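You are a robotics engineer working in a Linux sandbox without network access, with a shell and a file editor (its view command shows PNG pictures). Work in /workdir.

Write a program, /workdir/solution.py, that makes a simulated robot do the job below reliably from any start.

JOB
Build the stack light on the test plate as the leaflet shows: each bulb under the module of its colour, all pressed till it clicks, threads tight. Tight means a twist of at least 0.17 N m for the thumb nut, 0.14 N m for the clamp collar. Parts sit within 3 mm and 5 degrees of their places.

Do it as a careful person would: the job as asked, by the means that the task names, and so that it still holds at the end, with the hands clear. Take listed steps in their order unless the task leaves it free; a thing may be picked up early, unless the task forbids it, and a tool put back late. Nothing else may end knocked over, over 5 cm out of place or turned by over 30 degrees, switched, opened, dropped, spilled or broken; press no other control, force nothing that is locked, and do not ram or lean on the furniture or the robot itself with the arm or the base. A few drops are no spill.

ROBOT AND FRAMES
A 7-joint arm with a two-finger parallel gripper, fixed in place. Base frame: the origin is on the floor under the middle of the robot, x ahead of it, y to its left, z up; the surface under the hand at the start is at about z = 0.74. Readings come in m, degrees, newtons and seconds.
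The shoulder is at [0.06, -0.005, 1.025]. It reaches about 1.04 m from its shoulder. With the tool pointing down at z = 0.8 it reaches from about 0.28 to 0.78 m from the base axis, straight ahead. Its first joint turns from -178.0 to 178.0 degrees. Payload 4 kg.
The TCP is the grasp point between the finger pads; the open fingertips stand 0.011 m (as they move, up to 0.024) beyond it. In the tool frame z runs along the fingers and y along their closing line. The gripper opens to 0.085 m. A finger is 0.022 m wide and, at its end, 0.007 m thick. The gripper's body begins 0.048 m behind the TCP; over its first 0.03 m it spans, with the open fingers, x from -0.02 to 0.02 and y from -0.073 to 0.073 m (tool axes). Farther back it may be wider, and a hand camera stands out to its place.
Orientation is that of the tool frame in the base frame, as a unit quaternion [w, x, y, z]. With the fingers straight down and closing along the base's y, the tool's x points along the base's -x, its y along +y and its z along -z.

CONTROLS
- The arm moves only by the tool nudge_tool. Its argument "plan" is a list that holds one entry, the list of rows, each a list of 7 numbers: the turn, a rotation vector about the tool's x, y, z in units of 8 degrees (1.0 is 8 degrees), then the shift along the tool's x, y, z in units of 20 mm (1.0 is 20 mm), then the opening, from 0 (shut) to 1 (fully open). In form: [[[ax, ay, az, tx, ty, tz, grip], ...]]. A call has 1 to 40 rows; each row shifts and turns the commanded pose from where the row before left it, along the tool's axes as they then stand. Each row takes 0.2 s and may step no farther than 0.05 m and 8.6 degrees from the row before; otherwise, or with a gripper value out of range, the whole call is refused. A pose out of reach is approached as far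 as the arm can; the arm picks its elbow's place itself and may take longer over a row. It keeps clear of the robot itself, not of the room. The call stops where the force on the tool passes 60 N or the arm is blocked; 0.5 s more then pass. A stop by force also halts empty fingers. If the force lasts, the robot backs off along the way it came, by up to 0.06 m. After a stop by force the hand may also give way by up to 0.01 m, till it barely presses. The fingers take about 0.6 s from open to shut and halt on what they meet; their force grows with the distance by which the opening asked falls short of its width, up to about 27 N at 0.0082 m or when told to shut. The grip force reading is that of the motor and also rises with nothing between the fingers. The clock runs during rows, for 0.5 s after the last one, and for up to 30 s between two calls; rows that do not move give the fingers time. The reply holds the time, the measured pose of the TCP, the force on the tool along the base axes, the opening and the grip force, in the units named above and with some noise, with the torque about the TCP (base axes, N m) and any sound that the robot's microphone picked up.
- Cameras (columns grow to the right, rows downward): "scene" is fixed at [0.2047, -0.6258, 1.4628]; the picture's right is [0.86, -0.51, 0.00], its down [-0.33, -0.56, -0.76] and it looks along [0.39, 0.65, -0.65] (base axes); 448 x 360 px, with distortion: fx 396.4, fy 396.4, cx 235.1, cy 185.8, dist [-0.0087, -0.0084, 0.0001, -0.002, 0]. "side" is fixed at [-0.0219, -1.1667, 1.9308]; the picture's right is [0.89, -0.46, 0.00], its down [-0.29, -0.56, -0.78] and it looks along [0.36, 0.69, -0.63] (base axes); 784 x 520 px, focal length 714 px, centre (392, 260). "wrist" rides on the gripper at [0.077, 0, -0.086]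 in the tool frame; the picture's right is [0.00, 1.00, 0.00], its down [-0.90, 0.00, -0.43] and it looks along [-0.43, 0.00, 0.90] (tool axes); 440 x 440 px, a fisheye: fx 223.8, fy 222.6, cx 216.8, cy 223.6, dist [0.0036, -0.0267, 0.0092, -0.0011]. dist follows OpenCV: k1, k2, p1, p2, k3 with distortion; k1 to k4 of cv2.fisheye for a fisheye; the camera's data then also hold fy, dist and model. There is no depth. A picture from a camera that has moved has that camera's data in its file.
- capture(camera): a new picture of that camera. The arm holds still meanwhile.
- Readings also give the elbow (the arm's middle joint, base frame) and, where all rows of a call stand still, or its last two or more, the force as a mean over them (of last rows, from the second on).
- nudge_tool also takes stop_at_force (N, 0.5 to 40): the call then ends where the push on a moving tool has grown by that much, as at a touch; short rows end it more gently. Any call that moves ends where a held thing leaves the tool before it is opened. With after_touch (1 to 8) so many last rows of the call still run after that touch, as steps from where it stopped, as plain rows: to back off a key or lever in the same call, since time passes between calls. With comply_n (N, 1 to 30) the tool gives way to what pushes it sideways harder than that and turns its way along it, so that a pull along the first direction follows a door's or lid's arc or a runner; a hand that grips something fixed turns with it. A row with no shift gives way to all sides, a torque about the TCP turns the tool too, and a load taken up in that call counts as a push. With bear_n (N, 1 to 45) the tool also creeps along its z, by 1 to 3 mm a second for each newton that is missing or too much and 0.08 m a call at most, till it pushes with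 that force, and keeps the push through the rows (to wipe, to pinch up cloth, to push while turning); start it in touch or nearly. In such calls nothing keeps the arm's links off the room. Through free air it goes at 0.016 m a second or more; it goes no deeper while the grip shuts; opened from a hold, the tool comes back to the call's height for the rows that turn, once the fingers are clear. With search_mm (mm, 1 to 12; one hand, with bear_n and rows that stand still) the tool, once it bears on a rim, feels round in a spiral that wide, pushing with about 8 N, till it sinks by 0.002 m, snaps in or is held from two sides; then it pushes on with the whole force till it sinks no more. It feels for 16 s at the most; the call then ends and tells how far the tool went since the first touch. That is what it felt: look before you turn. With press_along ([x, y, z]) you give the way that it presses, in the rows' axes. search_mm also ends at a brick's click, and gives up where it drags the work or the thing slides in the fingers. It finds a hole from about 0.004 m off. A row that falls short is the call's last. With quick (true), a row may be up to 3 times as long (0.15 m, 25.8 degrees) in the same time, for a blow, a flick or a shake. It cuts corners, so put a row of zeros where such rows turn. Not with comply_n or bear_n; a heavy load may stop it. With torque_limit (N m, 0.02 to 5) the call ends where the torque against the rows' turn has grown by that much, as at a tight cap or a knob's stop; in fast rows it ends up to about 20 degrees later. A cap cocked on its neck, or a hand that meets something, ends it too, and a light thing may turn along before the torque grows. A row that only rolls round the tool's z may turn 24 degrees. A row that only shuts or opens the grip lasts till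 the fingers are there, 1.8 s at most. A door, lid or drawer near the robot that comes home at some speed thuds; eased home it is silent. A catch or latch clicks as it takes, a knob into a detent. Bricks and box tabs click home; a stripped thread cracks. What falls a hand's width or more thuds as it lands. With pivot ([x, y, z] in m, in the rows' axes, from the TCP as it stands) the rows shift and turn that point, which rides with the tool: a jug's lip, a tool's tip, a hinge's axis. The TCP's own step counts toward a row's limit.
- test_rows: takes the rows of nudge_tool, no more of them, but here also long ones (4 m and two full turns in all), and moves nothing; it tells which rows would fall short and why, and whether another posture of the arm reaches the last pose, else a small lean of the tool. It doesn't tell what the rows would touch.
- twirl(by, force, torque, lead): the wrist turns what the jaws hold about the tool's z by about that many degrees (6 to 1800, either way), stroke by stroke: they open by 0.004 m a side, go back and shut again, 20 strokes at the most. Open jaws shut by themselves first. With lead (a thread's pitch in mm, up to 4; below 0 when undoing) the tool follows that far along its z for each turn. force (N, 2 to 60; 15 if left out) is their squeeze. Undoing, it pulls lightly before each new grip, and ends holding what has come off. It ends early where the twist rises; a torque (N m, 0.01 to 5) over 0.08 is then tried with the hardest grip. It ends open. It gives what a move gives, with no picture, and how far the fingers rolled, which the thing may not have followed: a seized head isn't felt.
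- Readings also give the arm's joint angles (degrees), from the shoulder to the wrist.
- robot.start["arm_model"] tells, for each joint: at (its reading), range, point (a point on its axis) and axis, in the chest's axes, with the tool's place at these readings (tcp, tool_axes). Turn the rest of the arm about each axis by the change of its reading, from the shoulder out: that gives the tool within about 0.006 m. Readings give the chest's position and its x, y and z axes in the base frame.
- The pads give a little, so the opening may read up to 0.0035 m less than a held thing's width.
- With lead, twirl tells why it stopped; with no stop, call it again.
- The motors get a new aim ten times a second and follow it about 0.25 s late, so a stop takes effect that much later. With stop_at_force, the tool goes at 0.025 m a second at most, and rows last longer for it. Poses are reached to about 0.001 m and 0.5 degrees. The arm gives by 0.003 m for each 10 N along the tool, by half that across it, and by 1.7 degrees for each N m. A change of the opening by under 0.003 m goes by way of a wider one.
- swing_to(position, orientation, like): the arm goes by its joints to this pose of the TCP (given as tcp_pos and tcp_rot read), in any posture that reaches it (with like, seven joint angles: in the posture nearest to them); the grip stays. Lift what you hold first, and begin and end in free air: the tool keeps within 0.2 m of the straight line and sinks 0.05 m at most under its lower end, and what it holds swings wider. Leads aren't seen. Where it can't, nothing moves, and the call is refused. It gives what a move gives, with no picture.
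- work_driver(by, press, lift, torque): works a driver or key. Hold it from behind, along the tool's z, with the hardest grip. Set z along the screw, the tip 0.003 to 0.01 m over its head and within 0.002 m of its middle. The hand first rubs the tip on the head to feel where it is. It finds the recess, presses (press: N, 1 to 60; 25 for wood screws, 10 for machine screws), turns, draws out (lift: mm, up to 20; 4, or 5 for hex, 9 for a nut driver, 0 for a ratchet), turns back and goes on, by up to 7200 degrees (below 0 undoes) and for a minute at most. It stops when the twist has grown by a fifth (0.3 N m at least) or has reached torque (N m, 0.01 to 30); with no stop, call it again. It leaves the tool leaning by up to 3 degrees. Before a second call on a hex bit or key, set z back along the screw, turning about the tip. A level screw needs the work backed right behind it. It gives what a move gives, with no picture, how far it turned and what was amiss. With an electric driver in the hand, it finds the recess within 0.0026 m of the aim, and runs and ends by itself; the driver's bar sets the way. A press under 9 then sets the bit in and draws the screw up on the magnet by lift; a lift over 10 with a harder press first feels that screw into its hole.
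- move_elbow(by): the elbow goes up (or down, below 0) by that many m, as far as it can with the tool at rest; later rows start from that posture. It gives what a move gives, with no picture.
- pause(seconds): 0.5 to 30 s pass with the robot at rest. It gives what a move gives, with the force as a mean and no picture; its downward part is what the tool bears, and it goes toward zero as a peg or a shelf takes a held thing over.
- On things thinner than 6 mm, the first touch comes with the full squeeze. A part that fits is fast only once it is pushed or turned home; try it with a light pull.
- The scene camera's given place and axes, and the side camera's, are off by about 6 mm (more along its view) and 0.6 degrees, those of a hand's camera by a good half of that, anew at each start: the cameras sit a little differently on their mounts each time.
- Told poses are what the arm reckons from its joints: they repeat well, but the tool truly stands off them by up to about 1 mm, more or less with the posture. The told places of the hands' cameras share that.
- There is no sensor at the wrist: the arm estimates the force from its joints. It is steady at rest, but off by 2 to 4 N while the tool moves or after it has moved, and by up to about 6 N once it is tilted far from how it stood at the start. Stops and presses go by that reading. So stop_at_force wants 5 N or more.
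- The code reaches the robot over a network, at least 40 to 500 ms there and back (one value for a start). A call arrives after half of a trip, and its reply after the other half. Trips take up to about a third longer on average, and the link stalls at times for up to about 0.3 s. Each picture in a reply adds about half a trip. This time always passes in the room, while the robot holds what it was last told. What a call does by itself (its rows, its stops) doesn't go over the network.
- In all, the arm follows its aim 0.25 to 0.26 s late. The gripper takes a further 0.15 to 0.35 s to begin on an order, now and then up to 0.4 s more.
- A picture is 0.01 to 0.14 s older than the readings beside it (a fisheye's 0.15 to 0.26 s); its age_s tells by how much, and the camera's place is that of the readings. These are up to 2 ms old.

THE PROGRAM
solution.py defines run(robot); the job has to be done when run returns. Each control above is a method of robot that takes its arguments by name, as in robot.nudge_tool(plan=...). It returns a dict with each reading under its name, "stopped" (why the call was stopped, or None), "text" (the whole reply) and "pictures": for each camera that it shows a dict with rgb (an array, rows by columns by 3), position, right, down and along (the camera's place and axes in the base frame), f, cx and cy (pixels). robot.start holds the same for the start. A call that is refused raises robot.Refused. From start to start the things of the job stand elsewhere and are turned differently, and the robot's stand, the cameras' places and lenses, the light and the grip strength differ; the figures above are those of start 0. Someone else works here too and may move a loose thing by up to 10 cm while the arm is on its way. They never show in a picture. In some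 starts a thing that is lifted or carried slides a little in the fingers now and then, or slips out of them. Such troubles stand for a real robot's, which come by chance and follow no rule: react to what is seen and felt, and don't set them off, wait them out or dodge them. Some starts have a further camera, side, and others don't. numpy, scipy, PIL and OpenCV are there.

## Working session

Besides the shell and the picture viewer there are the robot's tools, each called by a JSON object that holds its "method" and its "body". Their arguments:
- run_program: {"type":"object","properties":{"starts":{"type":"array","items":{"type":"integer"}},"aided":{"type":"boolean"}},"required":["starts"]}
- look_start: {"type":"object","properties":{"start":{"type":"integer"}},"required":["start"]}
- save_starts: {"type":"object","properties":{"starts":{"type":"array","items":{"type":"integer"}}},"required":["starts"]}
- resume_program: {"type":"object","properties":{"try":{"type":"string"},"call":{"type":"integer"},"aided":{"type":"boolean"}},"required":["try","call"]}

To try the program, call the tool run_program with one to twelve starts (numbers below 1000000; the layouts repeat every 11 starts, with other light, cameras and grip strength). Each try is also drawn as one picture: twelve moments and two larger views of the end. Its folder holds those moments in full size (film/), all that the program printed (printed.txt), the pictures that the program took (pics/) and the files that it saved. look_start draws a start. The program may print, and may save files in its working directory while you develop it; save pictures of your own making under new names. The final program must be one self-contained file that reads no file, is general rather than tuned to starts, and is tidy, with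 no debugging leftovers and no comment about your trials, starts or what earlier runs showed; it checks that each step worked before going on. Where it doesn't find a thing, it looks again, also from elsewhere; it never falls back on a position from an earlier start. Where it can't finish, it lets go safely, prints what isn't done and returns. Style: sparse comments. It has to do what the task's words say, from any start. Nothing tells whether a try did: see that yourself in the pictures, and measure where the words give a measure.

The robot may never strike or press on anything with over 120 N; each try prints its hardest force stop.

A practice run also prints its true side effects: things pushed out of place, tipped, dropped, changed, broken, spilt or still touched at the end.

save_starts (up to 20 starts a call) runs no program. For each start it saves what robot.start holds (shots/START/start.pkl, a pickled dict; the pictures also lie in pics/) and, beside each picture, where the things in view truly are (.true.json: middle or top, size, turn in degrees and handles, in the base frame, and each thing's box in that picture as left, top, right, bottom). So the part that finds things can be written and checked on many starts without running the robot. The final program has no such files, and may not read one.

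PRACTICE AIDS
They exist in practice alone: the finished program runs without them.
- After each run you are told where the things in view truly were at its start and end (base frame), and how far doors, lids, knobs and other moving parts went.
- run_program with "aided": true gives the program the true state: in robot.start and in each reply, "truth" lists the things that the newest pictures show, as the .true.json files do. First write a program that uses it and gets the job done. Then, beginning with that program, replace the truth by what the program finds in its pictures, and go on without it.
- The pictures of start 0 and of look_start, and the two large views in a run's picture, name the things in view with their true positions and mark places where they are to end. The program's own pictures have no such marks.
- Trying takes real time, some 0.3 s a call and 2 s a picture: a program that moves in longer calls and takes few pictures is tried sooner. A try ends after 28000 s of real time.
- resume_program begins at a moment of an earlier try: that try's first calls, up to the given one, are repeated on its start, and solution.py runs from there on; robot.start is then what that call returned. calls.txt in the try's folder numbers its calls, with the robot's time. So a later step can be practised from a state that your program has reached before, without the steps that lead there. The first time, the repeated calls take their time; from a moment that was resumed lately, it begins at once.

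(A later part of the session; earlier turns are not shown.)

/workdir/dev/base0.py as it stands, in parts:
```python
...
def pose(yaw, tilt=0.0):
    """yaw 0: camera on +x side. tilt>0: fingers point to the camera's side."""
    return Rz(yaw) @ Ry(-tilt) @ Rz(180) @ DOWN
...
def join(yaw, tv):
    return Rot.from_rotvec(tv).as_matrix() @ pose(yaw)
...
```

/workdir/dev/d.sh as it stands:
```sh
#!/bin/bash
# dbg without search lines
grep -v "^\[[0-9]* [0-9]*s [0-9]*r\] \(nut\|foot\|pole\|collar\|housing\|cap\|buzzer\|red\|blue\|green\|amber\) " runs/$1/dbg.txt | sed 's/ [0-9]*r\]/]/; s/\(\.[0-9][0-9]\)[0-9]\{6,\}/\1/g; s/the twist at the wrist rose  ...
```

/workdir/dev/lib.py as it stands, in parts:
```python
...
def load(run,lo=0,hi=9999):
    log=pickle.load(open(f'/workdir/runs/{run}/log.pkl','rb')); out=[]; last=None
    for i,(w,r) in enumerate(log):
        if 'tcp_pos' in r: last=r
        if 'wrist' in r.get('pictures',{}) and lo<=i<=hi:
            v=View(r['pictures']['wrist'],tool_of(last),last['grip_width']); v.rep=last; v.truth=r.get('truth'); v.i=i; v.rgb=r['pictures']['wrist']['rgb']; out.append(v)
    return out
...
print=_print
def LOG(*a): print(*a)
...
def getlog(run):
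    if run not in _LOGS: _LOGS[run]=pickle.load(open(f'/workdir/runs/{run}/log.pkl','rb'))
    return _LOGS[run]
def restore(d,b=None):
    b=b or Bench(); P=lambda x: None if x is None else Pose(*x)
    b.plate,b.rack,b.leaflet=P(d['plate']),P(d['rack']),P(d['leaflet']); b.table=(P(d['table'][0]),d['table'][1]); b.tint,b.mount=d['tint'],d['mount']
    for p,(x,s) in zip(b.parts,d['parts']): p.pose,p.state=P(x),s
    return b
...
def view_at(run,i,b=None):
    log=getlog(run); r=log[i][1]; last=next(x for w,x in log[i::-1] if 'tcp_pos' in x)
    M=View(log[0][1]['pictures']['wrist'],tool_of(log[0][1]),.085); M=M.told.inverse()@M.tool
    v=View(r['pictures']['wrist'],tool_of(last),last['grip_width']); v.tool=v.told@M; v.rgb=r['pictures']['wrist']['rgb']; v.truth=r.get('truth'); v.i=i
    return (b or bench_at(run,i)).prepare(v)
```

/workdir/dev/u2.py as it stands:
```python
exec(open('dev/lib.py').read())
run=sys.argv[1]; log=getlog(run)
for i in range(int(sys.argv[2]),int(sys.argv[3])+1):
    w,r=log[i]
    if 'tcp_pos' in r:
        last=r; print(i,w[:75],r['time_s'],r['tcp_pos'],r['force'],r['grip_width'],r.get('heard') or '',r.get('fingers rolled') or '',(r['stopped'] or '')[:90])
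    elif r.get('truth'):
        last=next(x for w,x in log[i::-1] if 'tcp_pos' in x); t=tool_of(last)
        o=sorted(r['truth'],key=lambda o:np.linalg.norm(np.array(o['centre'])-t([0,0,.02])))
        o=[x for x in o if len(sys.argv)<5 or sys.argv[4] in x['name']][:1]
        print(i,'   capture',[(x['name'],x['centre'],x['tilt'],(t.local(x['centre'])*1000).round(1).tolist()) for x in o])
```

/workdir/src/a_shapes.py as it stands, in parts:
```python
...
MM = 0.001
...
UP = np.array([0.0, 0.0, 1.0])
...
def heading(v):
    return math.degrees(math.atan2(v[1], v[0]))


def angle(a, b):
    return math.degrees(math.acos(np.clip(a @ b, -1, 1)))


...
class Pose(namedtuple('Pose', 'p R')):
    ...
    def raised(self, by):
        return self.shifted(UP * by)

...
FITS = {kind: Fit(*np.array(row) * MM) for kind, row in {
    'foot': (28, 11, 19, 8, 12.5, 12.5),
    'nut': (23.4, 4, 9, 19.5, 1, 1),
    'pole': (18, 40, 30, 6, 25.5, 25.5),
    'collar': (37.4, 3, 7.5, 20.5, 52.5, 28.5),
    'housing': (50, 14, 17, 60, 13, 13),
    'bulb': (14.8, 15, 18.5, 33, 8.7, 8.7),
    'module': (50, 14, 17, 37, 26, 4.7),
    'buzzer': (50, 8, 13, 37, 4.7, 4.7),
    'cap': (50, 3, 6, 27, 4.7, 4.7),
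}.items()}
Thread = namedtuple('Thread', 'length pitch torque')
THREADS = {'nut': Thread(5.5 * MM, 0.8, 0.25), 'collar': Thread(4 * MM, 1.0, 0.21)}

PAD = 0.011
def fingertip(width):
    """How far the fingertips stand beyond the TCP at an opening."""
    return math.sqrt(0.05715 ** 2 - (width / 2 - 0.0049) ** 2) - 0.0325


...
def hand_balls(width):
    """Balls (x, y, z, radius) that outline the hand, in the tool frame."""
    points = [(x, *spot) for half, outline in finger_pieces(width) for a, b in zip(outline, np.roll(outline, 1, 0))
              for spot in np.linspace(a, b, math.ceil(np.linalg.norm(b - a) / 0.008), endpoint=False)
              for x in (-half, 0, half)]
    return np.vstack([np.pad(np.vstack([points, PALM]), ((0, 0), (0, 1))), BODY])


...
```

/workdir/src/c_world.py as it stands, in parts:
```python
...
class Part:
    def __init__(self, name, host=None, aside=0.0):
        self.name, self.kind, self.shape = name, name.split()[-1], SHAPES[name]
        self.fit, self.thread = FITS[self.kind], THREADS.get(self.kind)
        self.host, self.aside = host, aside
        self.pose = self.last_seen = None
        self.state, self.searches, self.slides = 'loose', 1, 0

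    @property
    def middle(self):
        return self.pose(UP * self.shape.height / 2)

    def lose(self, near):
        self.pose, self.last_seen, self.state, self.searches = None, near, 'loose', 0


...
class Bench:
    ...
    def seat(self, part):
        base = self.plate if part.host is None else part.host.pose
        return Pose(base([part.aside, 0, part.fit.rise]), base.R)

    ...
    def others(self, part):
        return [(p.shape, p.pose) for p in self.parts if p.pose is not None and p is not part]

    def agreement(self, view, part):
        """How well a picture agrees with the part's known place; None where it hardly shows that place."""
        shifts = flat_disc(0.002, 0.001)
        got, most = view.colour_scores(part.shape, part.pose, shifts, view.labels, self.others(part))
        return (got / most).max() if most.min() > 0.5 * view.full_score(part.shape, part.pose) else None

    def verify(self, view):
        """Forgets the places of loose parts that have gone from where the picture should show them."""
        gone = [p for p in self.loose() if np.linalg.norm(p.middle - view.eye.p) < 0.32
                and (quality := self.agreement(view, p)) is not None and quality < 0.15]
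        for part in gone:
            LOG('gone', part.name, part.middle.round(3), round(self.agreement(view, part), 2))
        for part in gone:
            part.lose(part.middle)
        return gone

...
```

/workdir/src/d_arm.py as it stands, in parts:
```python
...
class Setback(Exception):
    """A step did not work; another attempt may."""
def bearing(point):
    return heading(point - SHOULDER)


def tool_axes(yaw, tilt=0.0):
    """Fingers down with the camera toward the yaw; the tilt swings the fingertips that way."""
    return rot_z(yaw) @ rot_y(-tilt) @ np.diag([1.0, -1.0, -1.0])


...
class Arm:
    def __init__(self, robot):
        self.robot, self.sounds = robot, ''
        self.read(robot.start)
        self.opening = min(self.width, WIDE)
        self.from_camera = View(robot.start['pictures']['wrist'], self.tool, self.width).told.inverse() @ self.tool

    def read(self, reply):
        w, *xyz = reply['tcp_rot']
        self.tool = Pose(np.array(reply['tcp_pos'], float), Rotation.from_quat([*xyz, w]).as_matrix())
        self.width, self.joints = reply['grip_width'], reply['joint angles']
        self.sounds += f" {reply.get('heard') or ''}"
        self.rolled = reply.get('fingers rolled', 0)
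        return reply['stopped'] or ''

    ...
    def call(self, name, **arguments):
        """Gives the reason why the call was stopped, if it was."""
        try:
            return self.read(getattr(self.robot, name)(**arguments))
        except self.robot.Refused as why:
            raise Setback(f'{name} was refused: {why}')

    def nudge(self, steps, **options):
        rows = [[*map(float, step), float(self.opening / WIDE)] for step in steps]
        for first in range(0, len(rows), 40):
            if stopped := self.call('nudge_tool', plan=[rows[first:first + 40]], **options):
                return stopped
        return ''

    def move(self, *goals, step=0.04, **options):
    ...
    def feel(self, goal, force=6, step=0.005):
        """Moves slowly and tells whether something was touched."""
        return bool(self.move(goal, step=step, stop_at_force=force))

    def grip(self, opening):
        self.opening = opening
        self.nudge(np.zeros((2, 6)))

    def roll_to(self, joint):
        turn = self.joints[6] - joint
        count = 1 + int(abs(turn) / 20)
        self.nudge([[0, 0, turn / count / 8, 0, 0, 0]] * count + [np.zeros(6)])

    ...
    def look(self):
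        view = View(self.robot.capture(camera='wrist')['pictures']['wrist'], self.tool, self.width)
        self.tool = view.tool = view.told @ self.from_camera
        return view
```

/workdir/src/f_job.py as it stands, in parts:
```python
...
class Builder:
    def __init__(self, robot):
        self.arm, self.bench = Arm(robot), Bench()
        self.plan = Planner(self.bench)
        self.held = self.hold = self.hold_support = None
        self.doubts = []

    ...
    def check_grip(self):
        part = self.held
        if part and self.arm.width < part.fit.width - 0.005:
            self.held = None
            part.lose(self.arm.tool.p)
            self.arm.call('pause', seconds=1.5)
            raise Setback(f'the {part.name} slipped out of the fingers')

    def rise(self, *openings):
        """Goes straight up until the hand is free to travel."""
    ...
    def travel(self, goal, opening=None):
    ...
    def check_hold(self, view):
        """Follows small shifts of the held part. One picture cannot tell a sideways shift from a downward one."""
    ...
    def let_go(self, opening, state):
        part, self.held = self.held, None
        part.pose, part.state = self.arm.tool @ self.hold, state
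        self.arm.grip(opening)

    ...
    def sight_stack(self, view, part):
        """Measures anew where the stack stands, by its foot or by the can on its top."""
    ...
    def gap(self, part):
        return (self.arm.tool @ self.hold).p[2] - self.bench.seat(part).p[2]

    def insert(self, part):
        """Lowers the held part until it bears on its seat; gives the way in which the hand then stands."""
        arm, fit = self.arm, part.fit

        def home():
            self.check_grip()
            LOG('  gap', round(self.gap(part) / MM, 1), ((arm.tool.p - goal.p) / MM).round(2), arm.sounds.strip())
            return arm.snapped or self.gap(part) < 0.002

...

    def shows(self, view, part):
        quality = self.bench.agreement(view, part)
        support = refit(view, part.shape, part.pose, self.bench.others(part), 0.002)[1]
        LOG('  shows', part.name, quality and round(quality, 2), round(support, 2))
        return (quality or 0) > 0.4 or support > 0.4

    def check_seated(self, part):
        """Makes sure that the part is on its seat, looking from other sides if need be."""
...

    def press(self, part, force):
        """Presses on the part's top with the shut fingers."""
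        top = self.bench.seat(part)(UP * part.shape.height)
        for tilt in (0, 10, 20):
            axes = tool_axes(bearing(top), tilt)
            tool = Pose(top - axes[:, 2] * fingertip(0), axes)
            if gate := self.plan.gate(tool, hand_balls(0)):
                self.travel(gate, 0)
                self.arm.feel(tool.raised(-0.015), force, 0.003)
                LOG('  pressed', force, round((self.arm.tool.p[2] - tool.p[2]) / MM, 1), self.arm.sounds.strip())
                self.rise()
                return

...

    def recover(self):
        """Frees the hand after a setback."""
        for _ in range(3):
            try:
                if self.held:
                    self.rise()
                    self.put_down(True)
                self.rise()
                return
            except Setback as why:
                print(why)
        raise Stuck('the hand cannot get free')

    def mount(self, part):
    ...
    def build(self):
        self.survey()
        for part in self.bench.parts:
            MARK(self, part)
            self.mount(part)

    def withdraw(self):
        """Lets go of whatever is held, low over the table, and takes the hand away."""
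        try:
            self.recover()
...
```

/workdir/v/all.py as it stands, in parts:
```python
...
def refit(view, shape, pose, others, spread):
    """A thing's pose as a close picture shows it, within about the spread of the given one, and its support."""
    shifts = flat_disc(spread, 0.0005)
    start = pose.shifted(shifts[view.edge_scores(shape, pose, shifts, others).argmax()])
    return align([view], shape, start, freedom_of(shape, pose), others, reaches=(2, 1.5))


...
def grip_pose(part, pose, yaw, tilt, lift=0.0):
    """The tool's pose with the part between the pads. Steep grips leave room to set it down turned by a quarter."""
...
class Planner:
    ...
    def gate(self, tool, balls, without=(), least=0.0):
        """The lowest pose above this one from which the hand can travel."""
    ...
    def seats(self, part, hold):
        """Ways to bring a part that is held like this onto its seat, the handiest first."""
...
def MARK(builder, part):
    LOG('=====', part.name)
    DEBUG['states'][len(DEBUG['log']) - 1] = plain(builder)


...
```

```bash
cd /workdir; python3 - <<'E'
def sub(f,a,b):
    s=open(f).read(); assert s.count(a)==1,(f,a,s.count(a)); open(f,'w').write(s.replace(a,b))
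A='src/a_shapes.py'
sub(A,"'module': (50, 14, 17, 37, 26, 4.7)","'module': (50, 14, 17, 36.2, 27, 5.5)")
sub(A,"'buzzer': (50, 8, 13, 37, 4.7, 4.7)","'buzzer': (50, 8, 13, 36.2, 5.5, 5.5)")
sub(A,"'cap': (50, 3, 6, 27, 4.7, 4.7)","'cap': (50, 3, 6, 26.2, 5.3, 5.3)")
sub(A,"""Thread = namedtuple('Thread', 'length pitch torque')
THREADS = {'nut': Thread(5.5 * MM, 0.8, 0.25), 'collar': Thread(4 * MM, 1.0, 0.21)}
""","""Thread = namedtuple('Thread', 'length pitch turns')
THREADS = {'nut': Thread(5.5 * MM, 0.8, 6), 'collar': Thread(4 * MM, 1.0, 3)}
""")
D='src/d_arm.py'
sub(D,"self.robot, self.sounds = robot, ''","self.robot, self.clicks = robot, 0")
sub(D,"""        self.sounds += f" {reply.get('heard') or ''}"
""","""        heard = str(reply.get('heard'))
        self.clicks += heard.count('snap') - heard.count('pop')
        if reply.get('heard'): LOG('  heard', heard)
""")
sub(D,"""    @property
    def snapped(self):
        return self.sounds.rfind('snap') > self.sounds.rfind('pop')

""","")
sub(D,"""    def grip(self""","""    def bear(self, force, **options):
        \"\"\"Creeps straight down until the tool pushes with the force, and keeps pushing.\"\"\"
        self.nudge(np.zeros((3, 6)), bear_n=force, press_along=(-UP @ self.tool.R).tolist(), **options)

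    def grip(self""")
sub('src/c_world.py',"""        self.fit, self.thread = FITS[self.kind], THREADS.get(self.kind)
""","""        self.fit, self.thread = FITS[self.kind], THREADS.get(self.kind)
        self.clicks = not self.thread and name != 'foot'
""")
sub('src/c_world.py',"""                and (quality := self.agreement(view, p)) is not None and quality < 0.15]
""","""                and (quality := self.agreement(view, p)) is not None and quality < 0.15
                and (quality < 0 or refit(view, p.shape, p.pose, self.others(p), 0.002)[1] < 0.4)]
""")
F='src/f_job.py'
s=open(F).read()
a=s.index("    def insert("); b=s.index("    def shows(")
s=s[:a]+'''    def is_home(self, part):
        self.check_grip()
        LOG('  gap', round(self.gap(part) / MM, 1), ((self.arm.tool @ self.hold).p - self.bench.seat(part).p)[:2].round(4) / MM)
        return self.arm.clicks >= self.clicks_due or self.gap(part) < 0.002

    def insert(self, part):
        """Lowers the held part until it bears on its seat; gives the way in which the hand then stands."""
        arm, fit, force = self.arm, part.fit, 10 if part.clicks else 7
        self.clicks_due = arm.clicks + 1
        for _ in range(3):
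            way = next(self.plan.seats(part, self.hold), None)
            if way is None:
                raise Setback(f'the {part.name} cannot be seated with this grip')
            self.travel(way.gate)
            view = self.look()
            self.check_hold(view)
            if part.host:
                self.sight_stack(view, part)
            way = min(self.plan.seats(part, self.hold), key=lambda s: angle(s.tool.R[:, 0], way.tool.R[:, 0]), default=way)
            for height in sorted({fit.entry, fit.close}, reverse=True):
                if arm.feel(way.tool.raised(height + 0.003)):
                    break
            arm.bear(force)
            if self.is_home(part):
                return way
            arm.bear(force, search_mm=3)
            arm.bear(force)
            if self.is_home(part):
                return way
            arm.move(arm.tool.raised(way.gate.p[2] - arm.tool.p[2]), step=0.01)
        raise Setback(f'the {part.name} does not go onto its seat')

'''+s[b:]
a=s.index("    def press("); b=s.index("    def recover(")
s=s[:a]+'''    def press(self, part):
        """Presses on the part's top with the shut fingers."""
        top = part.pose(UP * part.shape.height)
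        for tilt in (0, 10, 20):
            axes = tool_axes(bearing(top), tilt)
            tool = Pose(top - axes[:, 2] * fingertip(0), axes)
            if gate := self.plan.gate(tool, hand_balls(0)):
                self.travel(gate, 0)
                self.arm.bear(30)
                LOG('  pressed', round((self.arm.tool.p[2] - tool.p[2]) / MM, 1))
                self.arm.move(gate)
                return

    def click_home(self, part, way):
        """Lets go while still pushing, since a light pull undoes the click."""
        arm = self.arm

        def silent():
            return part.clicks and arm.clicks < self.clicks_due

        if silent():
            arm.bear(18)
        self.let_go(way.opening, 'seated')
        if silent():
            LOG('  regrip')
            arm.move(way.tool.raised(0.002))
            arm.grip(0)
            arm.bear(12, search_mm=4)
            arm.bear(15)
            arm.grip(way.opening)
        part.pose = self.bench.seat(part)
        self.rise()
        self.check_seated(part)
        if silent():
            self.press(part)

    def screw_home(self, part, way):
        """Runs the part down its thread, then tightens it well past what is asked, as the twist is felt only roughly."""
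        arm, thread, roll = self.arm, part.thread, self.arm.joints[6]
        self.held, part.state = None, 'seated'
        turns = 0

        def twirl(**options):
            nonlocal turns
            stopped = arm.call('twirl', lead=thread.pitch, **options)
            turns += arm.rolled / 360
            LOG('  twirl', stopped, arm.rolled, round(turns, 2), round((arm.tool @ self.hold).p[2] / MM - 740, 1), arm.width)
            arm.opening = part.fit.width + 0.009
            arm.roll_to(roll)
            part.pose = self.bench.seat(part).raised(-thread.length * min(turns / thread.turns, 1))
            arm.feel(grip_pose(part, part.pose, heading(way.tool.R[:, 0]), 0))
            return 'torque asked for' in stopped

        snug = any(twirl(by=1800, torque=0.2) and turns > thread.turns - 0.3 for _ in range(7))
        for _ in range(2):
            twirl(by=120, force=60, torque=0.4)
        self.rise()
        self.check_seated(part)
        if not snug:
            self.doubts.append(f'the {part.name} is not screwed tight')

'''+s[b:]
s=s.replace("""        self.held = self.hold = self.hold_support = None
""","""        self.held = self.hold = self.hold_support = self.clicks_due = None
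""")
s=s.replace("""            MARK(self, part)
            self.mount(part)
""","""            MARK(self, part)
            if part.state != 'seated':
                self.mount(part)
        if self.arm.clicks < sum(part.clicks for part in self.bench.parts):
            self.doubts.append('not every part was heard to click')
""")
open(F,'w').write(s)
E
cat > /tmp/q.py <<'E'
exec(open('dev/lib.py').read())
import re
for s in (0,2,3,5):
    run=f'009_start{s}'; S=pickle.load(open(f'runs/{run}/states.pkl','rb')); ks=sorted(S); out=[]
    for n,k in enumerate(ks[1:],1):
        b=restore(S[k]); log=getlog(run); i=max(j for j in range(k+1) if log[j][0].startswith('capture')); v=view_at(run,i,b)
        for p in b.parts[:n]:
            if not p.thread and p.host: p.pose=b.seat(p)
        prev,nxt=b.parts[n-1],b.parts[n]
        f=lambda p:(b.agreement(v,p),refit(v,p.shape,p.pose,b.others(p),.002)[1])
        a=f(prev); nxt.pose=b.seat(nxt).raised(-nxt.thread.length if nxt.thread else 0); c=f(nxt)
        g=lambda x:'%s/%.2f'%('None' if x[0] is None else '%.2f'%x[0],x[1])
        out.append(f'{prev.name}+{g(a)} {nxt.name}-{g(c)}')
    print(run,' | '.join(out))
E
python3 /tmp/q.py
```

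```text
009_start0 foot+1.00/0.41 nut-0.46/0.18 | nut+0.97/0.83 nut-0.73/0.13 | nut+0.97/0.82 pole-0.41/0.10 | pole+0.37/0.52 collar-0.44/0.09 | collar+0.87/0.61 housing--0.30/0.04 | housing+0.98/0.60 blue bulb--0.25/0.15 | blue bulb+0.93/0.49 blue module--0.12/0.21 | blue module+0.98/0.65 green bulb--0.25/0.20 | green bulb+0.95/0.46 green module--0.13/0.20 | green module+0.98/0.64 amber bulb--0.25/0.20 | amber bulb+0.95/0.63 amber module--0.29/0.19 | amber module+0.98/0.68 red bulb--0.25/0.24 | red bulb+0.80/0.56 red module--0.22/0.18 | red module+0.97/0.58 buzzer--0.35/0.13 | buzzer+0.91/0.59 cap--0.10/0.35
009_start2 foot+0.98/0.59 nut-0.71/0.19 | nut+0.97/0.78 nut-0.67/0.11 | nut+0.97/0.77 pole-None/0.17 | pole+0.40/0.68 collar-0.42/0.14 | collar+0.75/0.78 housing--0.40/0.08 | housing+0.98/0.63 blue bulb--0.25/0.24 | blue bulb+0.96/0.58 blue module--0.24/0.16 | blue module+0.99/0.69 green bulb--0.25/0.22 | green bulb+0.88/0.60 green module--0.28/0.22 | green module+0.99/0.66 amber bulb--0.25/0.16 | amber bulb+0.95/0.76 amber module--0.21/0.19 | amber module+0.99/0.71 red bulb--0.25/0.13 | red bulb+0.97/0.68 red module-0.30/0.26 | red module+0.97/0.68 buzzer--0.34/0.14 | buzzer+0.90/0.60 cap--0.11/0.28
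009_start3 foot+0.98/0.59 nut-0.58/0.13 | nut+0.97/0.79 nut-0.63/0.12 | nut+0.98/0.88 pole-None/0.29 | pole+0.44/0.63 collar-0.37/0.13 | collar+0.81/0.78 housing--0.45/0.10 | housing+0.84/0.67 blue bulb--0.25/0.22 | blue bulb+0.92/0.50 blue module--0.28/0.14 | blue module+0.98/0.73 green bulb--0.26/0.17 | green bulb+0.87/0.54 green module--0.28/0.20 | green module+0.50/0.11 amber bulb--0.25/0.12 | amber bulb+0.95/0.70 amber module--0.29/0.21 | amber module+0.98/0.68 red bulb--0.26/0.15 | red bulb+0.74/0.62 red module--0.27/0.19 | red module+0.99/0.64 buzzer--0.31/0.16 | buzzer+0.90/0.58 cap--0.10/0.34
009_start5 foot+0.98/0.56 nut-0.41/0.20 | nut+0.97/0.79 nut-0.65/0.11 | nut+0.98/0.82 pole-None/0.20 | pole+0.38/0.49 collar-0.40/0.07 | collar+0.77/0.61 housing--0.10/0.09 | housing+0.97/0.53 blue bulb--0.25/0.18 | blue bulb+0.94/0.44 blue module--0.21/0.16 | blue module+0.98/0.58 green bulb--0.25/0.18 | green bulb+0.94/0.32 green module--0.13/0.25 | green module+0.99/0.61 amber bulb--0.25/0.17 | amber bulb+0.95/0.57 amber module--0.24/0.20 | amber module+0.98/0.64 red bulb--0.25/0.17 | red bulb+0.91/0.48 red module--0.24/0.17 | red module+0.98/0.60 buzzer--0.21/0.16 | buzzer+0.91/0.64 cap--0.08/0.30
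```

```bash
cd /workdir; python3 - <<'E'
def sub(f,a,b):
    s=open(f).read(); assert s.count(a)==1,(f,a,s.count(a)); open(f,'w').write(s.replace(a,b))
sub('src/f_job.py',"return (quality or 0) > 0.4 or support > 0.4","return (0.4 if quality is None else quality) + 2 * support > 1.2")
E
cat > dev/x3.py <<'E'
def script(B, robot):
    arm, b = B.arm, B.bench
    p = b.parts[4]; p.state = 'seated'; p.pose = b.seat(p).raised(-p.thread.length); arm.opening = 0.046
    for p in b.parts[5:10]:
        MARK(B, p); B.mount(p)
E
python3 dev/mk.py 009_start3 140 dev/x3.py
```

```text
state at 120
```

{"method": "resume_program", "body": {"try": "009_start3", "call": 140, "aided": true}}

```text
start 3: the program ran to its end; ended at 873 s after 83 calls; force stops 0; side effects: none; picture: runs/014_start3/film.png
truly, at the start (base frame, m): tower foot middle [0.718, -0.112, 0.756], turned -99.0 degrees; thumb nut middle [0.576, -0.208, 0.747], turned -77.0 degrees; thumb nut middle [0.758, -0.294, 0.747], turned -91.0 degrees; tower pole middle [0.648, -0.43, 0.781], turned -90.0 degrees; clamp collar middle [0.548, -0.383, 0.747], turned -13.0 degrees; terminal housing middle [0.478, -0.05, 0.761], turned -141.0 degrees; led bulb middle [0.595, -0.395, 0.755], turned 8.0 degrees; light module middle [0.608, 0.251, 0.761], turned 170.0 degrees; led bulb middle [0.583, -0.258, 0.755], turned 33.0 degrees; light module middle [0.811, 0.137, 0.761], turned -18.0 degrees; led bulb middle [0.525, -0.133, 0.755], turned -63.0 degrees; light module middle [0.483, 0.212, 0.761], turned -50.0 degrees; led bulb middle [0.699, -0.223, 0.755], turned -33.0 degrees; light module middle [0.705, 0.064, 0.761], turned 178.0 degrees; buzzer middle [0.719, 0.152, 0.756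], turned -110.0 degrees; top cap middle [0.551, 0.095, 0.749], turned -93.0 degrees
truly, at the end (base frame, m): tower foot middle [0.609, -0.08, 0.764], turned -90.0 degrees; thumb nut middle [0.608, -0.134, 0.761], turned -87.0 degrees; thumb nut middle [0.608, -0.026, 0.761], turned -93.0 degrees; tower pole middle [0.609, -0.08, 0.791], turned -60.0 degrees; clamp collar middle [0.609, -0.08, 0.778], turned 19.0 degrees; terminal housing middle [0.609, -0.08, 0.835], turned -141.0 degrees; led bulb middle [0.609, -0.08, 0.862], turned 39.0 degrees; light module middle [0.609, -0.08, 0.871], turned 140.0 degrees; led bulb middle [0.609, -0.08, 0.898], turned 47.0 degrees; light module middle [0.609, -0.08, 0.907], turned -33.0 degrees; led bulb middle [0.525, -0.133, 0.755], turned -63.0 degrees; light module middle [0.483, 0.212, 0.761], turned -50.0 degrees; led bulb middle [0.699, -0.223, 0.755], turned -33.0 degrees; light module middle [0.705, 0.064, 0.761], turned 178.0 degrees; buzzer middle [0.719, 0.152, 0.756], turned -110.0 degrees; top cap middle [0.551, 0.095, 0.749], turned -93.0 degrees
real 218 calls 84
```

```bash
cd /workdir; R=$(ls runs | tail -1); dev/d.sh $R | grep -v "sight\|hold"; python3 dev/u2.py $R 0 90 | grep -A1 "bear" | cut -c1-220
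```

```text
[2 722s] ===== housing
[2 722s] grip housing True 0 0
[13 743s] in hand [-0.01 -0.05 0. ] 0.66 0.0485
[13 743s] stack foot [ 0.01 -0.46 0. ] 0.69 0.95
[15 748s] gap 2.9 [0. 0.]
[16 750s] heard snap
[17 751s] gap 0.5 [-0.4 0. ]
[20 755s] shows housing 0.85 0.65
[20 755s] ===== blue bulb
[20 755s] grip blue bulb True 0 0
[31 776s] in hand [ 0.24 -0.02 0. ] 0.7 0.0148
[31 776s] stack housing [-0.42 0.1 0. ] 0.63 0.90
[33 781s] heard snap
[33 781s] gap 0.3 [0. 0.3]
[36 784s] shows blue bulb 0.92 0.56
[36 784s] ===== blue module
[36 784s] grip blue module True 0 0
[45 802s] in hand [-0.1 -0.08 0. ] 0.61 0.0496
[45 802s] stack housing [-0.13 -0.21 0. ] 0.57 None
[48 809s] heard snap
[48 809s] gap 0.0 [0.2 0.1]
[51 813s] shows blue module 0.99 0.69
[51 813s] ===== green bulb
[51 813s] grip green bulb True 0 0
[61 832s] in hand [ 0.21 -0.05 0. ] 0.67 0.0148
[61 832s] stack blue module [0.09 0.03 0. ] 0.66 0.97
[63 837s] heard snap
[63 837s] gap 0.1 [0. 0.2]
[66 840s] shows green bulb 0.88 0.5
[66 840s] ===== green module
[66 840s] grip green module True 0 15
[76 860s] in hand [-0.01 -0.07 -0. ] 0.63 0.05
[76 860s] stack blue module [0.29 1.13 0. ] 0.59 None
[79 866s] gap 0.9 [ 0.6 -0.3]
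[80 868s] heard snap
[83 872s] shows green module 0.99 0.72
15 nudge_tool {'plan': 3, 'bear_n': 10, 'press_along': [0.0019965470538927665, 747.5 [0.6087, -0.0798, 0.8519] [-1.6, 0.2, -1.1] 0.0485   
16 nudge_tool {'plan': 3, 'bear_n': 10, 'press_along': [0.0019965470538927665, 749.7 [0.6082, -0.0798, 0.8495] [-2.1, 0.1, -0.1] 0.0485 snap  stopped in row 3: it sank and bears again, or is held from two sides; the comm
17 nudge_tool {'plan': 3, 'bear_n': 10, 'press_along': [0.0018745117417054858, 751.3 [0.6083, -0.0798, 0.8495] [-5.1, 0.7, 10.3] 0.0485   
18 nudge_tool {'plan': 2} 753.4 [0.6082, -0.0798, 0.8495] [-1.6, 0.9, -0.4] 0.0624   
--
33 nudge_tool {'plan': 3, 'bear_n': 10, 'press_along': [0.0017845455953397987, 780.6 [0.6087, -0.0796, 0.8863] [-0.9, 1.5, 0.3] 0.0148 snap  
34 nudge_tool {'plan': 2} 782.3 [0.6087, -0.0796, 0.8863] [-1.2, 0.9, 0.4] 0.0275   
--
48 nudge_tool {'plan': 3, 'bear_n': 10, 'press_along': [8.99975700656082e-05,  809.2 [0.6092, -0.0798, 0.8851] [-1.9, -0.9, 6.1] 0.0496 snap  
49 nudge_tool {'plan': 2} 811.4 [0.6091, -0.0798, 0.8851] [-0.6, -0.7, 0.4] 0.0627   
--
63 nudge_tool {'plan': 3, 'bear_n': 10, 'press_along': [-0.0007685710482888784 836.7 [0.6091, -0.0797, 0.9231] [-1.2, 2.0, 0.2] 0.0148 snap  
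64 nudge_tool {'plan': 2} 838.3 [0.6095, -0.0798, 0.9233] [-0.2, 1.6, -0.4] 0.0264   
--
79 nudge_tool {'plan': 3, 'bear_n': 10, 'press_along': [-0.2500805349521692, 0 866.5 [0.6066, -0.0794, 0.9241] [-1.8, -1.0, 3.2] 0.05   
80 nudge_tool {'plan': 3, 'bear_n': 18, 'press_along': [-0.2519996119297592, 0 868.0 [0.6059, -0.0799, 0.9232] [-5.3, -0.2, 16.7] 0.05 snap  
81 nudge_tool {'plan': 2} 870.2 [0.6068, -0.0802, 0.9231] [-1.5, -1.0, 0.8] 0.0621   Traceback (most recent call last):
  File "/workdir/dev/u2.py", line 4, in <module>
    w,r=log[i]
        ~~~^^^
IndexError: list index out of range
```

```bash
cd /workdir; python3 - <<'E'
exec(open('dev/lib.py').read())
log=getlog('014_start3')
for i in (14,15,16,32,33,46,47,48,62,63,77,78,79,80): 
    r=log[i][1]; print(i,log[i][0][:45],r['time_s'],r['tcp_pos'],r['force'],r.get('mean force'),r['stopped'])
print(log[15][1]['text'][-200:])
E
```

```text
14 nudge_tool {'plan': 6, 'stop_at_force': 6} 745.9 [0.6087, -0.08, 0.865] [-2.3, 0.8, -0.9] [-2.43, 0.98, -0.75] None
15 nudge_tool {'plan': 3, 'bear_n': 10, 'press_a 747.5 [0.6087, -0.0798, 0.8519] [-1.6, 0.2, -1.1] [-1.55, 0.2, -0.91] None
16 nudge_tool {'plan': 3, 'bear_n': 10, 'press_a 749.7 [0.6082, -0.0798, 0.8495] [-2.1, 0.1, -0.1] [-3.74, 0.45, 3.34] stopped in row 3: it sank and bears again, or is held from two sides; the commanded pose is now the measured one
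32 nudge_tool {'plan': 5, 'stop_at_force': 6} 779.0 [0.6084, -0.08, 0.8966] [-1.2, 1.3, 0.2] [-0.99, 1.36, 0.36] None
33 nudge_tool {'plan': 3, 'bear_n': 10, 'press_a 780.6 [0.6087, -0.0796, 0.8863] [-0.9, 1.5, 0.3] [-1.2, 1.44, 0.81] None
46 nudge_tool {'plan': 4, 'stop_at_force': 6} 805.3 [0.6095, -0.0795, 0.9152] [-1.2, 1.4, 1.1] [-0.91, 1.39, 0.68] None
47 nudge_tool {'plan': 7, 'stop_at_force': 6} 807.6 [0.6093, -0.0803, 0.8941] [-1.1, -0.6, -0.5] [-1.19, -0.35, -0.24] None
48 nudge_tool {'plan': 3, 'bear_n': 10, 'press_a 809.2 [0.6092, -0.0798, 0.8851] [-1.9, -0.9, 6.1] [-1.57, -0.56, 2.5] None
62 nudge_tool {'plan': 5, 'stop_at_force': 6} 835.2 [0.6098, -0.0801, 0.935] [-1.4, 0.0, 0.9] [-1.16, 0.2, 1.36] None
63 nudge_tool {'plan': 3, 'bear_n': 10, 'press_a 836.7 [0.6091, -0.0797, 0.9231] [-1.2, 2.0, 0.2] [-0.76, 1.38, 0.58] None
77 nudge_tool {'plan': 5, 'stop_at_force': 6} 862.6 [0.6056, -0.0787, 0.9527] [-0.6, 0.8, 1.1] [-0.89, 1.06, 0.87] None
78 nudge_tool {'plan': 7, 'stop_at_force': 6} 864.9 [0.6063, -0.079, 0.932] [-1.4, -0.2, 1.4] [-1.48, -0.34, 1.14] None
79 nudge_tool {'plan': 3, 'bear_n': 10, 'press_a 866.5 [0.6066, -0.0794, 0.9241] [-1.8, -1.0, 3.2] [-1.32, -0.81, 1.19] None
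80 nudge_tool {'plan': 3, 'bear_n': 18, 'press_a 868.0 [0.6059, -0.0799, 0.9232] [-5.3, -0.2, 16.7] [-4.73, -0.64, 12.9] None
.7]
elbow: [0.3432, -0.067, 1.329]
joints allow a turn about the tool's z of: [210.0, -210.0]
chest position: [-0.0001, -0.0001, 1.0248]
chest axes: [[1.0, 0.0, 0.0], [0.0, 1.0, 0.0], [0.0, 0.0, 1.0]]
```

```bash
cd /workdir; python3 - <<'E'
def sub(f,a,b):
    s=open(f).read(); assert s.count(a)==1,(f,a,s.count(a)); open(f,'w').write(s.replace(a,b))
D='src/d_arm.py'
sub(D,"def bear(self, force, **options):","def bear(self, force, distance=0.0, **options):")
sub(D,"""        self.nudge(np.zeros((3, 6)), bear_n=force, press_along=(-UP @ self.tool.R).tolist(), **options)
""","""        rows = min(7 + round(max(distance, 0) / 0.003), 40)
        self.nudge(np.zeros((rows, 6)), bear_n=force, press_along=(-UP @ self.tool.R).tolist(), **options)
""")
F='src/f_job.py'
sub(F,"""            arm.bear(force)
            if self.is_home(part):
                return way
            arm.bear(force, search_mm=3)
            arm.bear(force)
""","""            arm.bear(force, self.gap(part))
            if self.is_home(part):
                return way
            arm.bear(force, search_mm=3)
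            arm.bear(force, self.gap(part))
""")
sub(F,"""                self.arm.bear(30)
""","""                self.arm.bear(10, gate.p[2] - tool.p[2])
                self.arm.bear(30)
""")
E
cat src/*.py > solution.py
```

```text
(no output)
```

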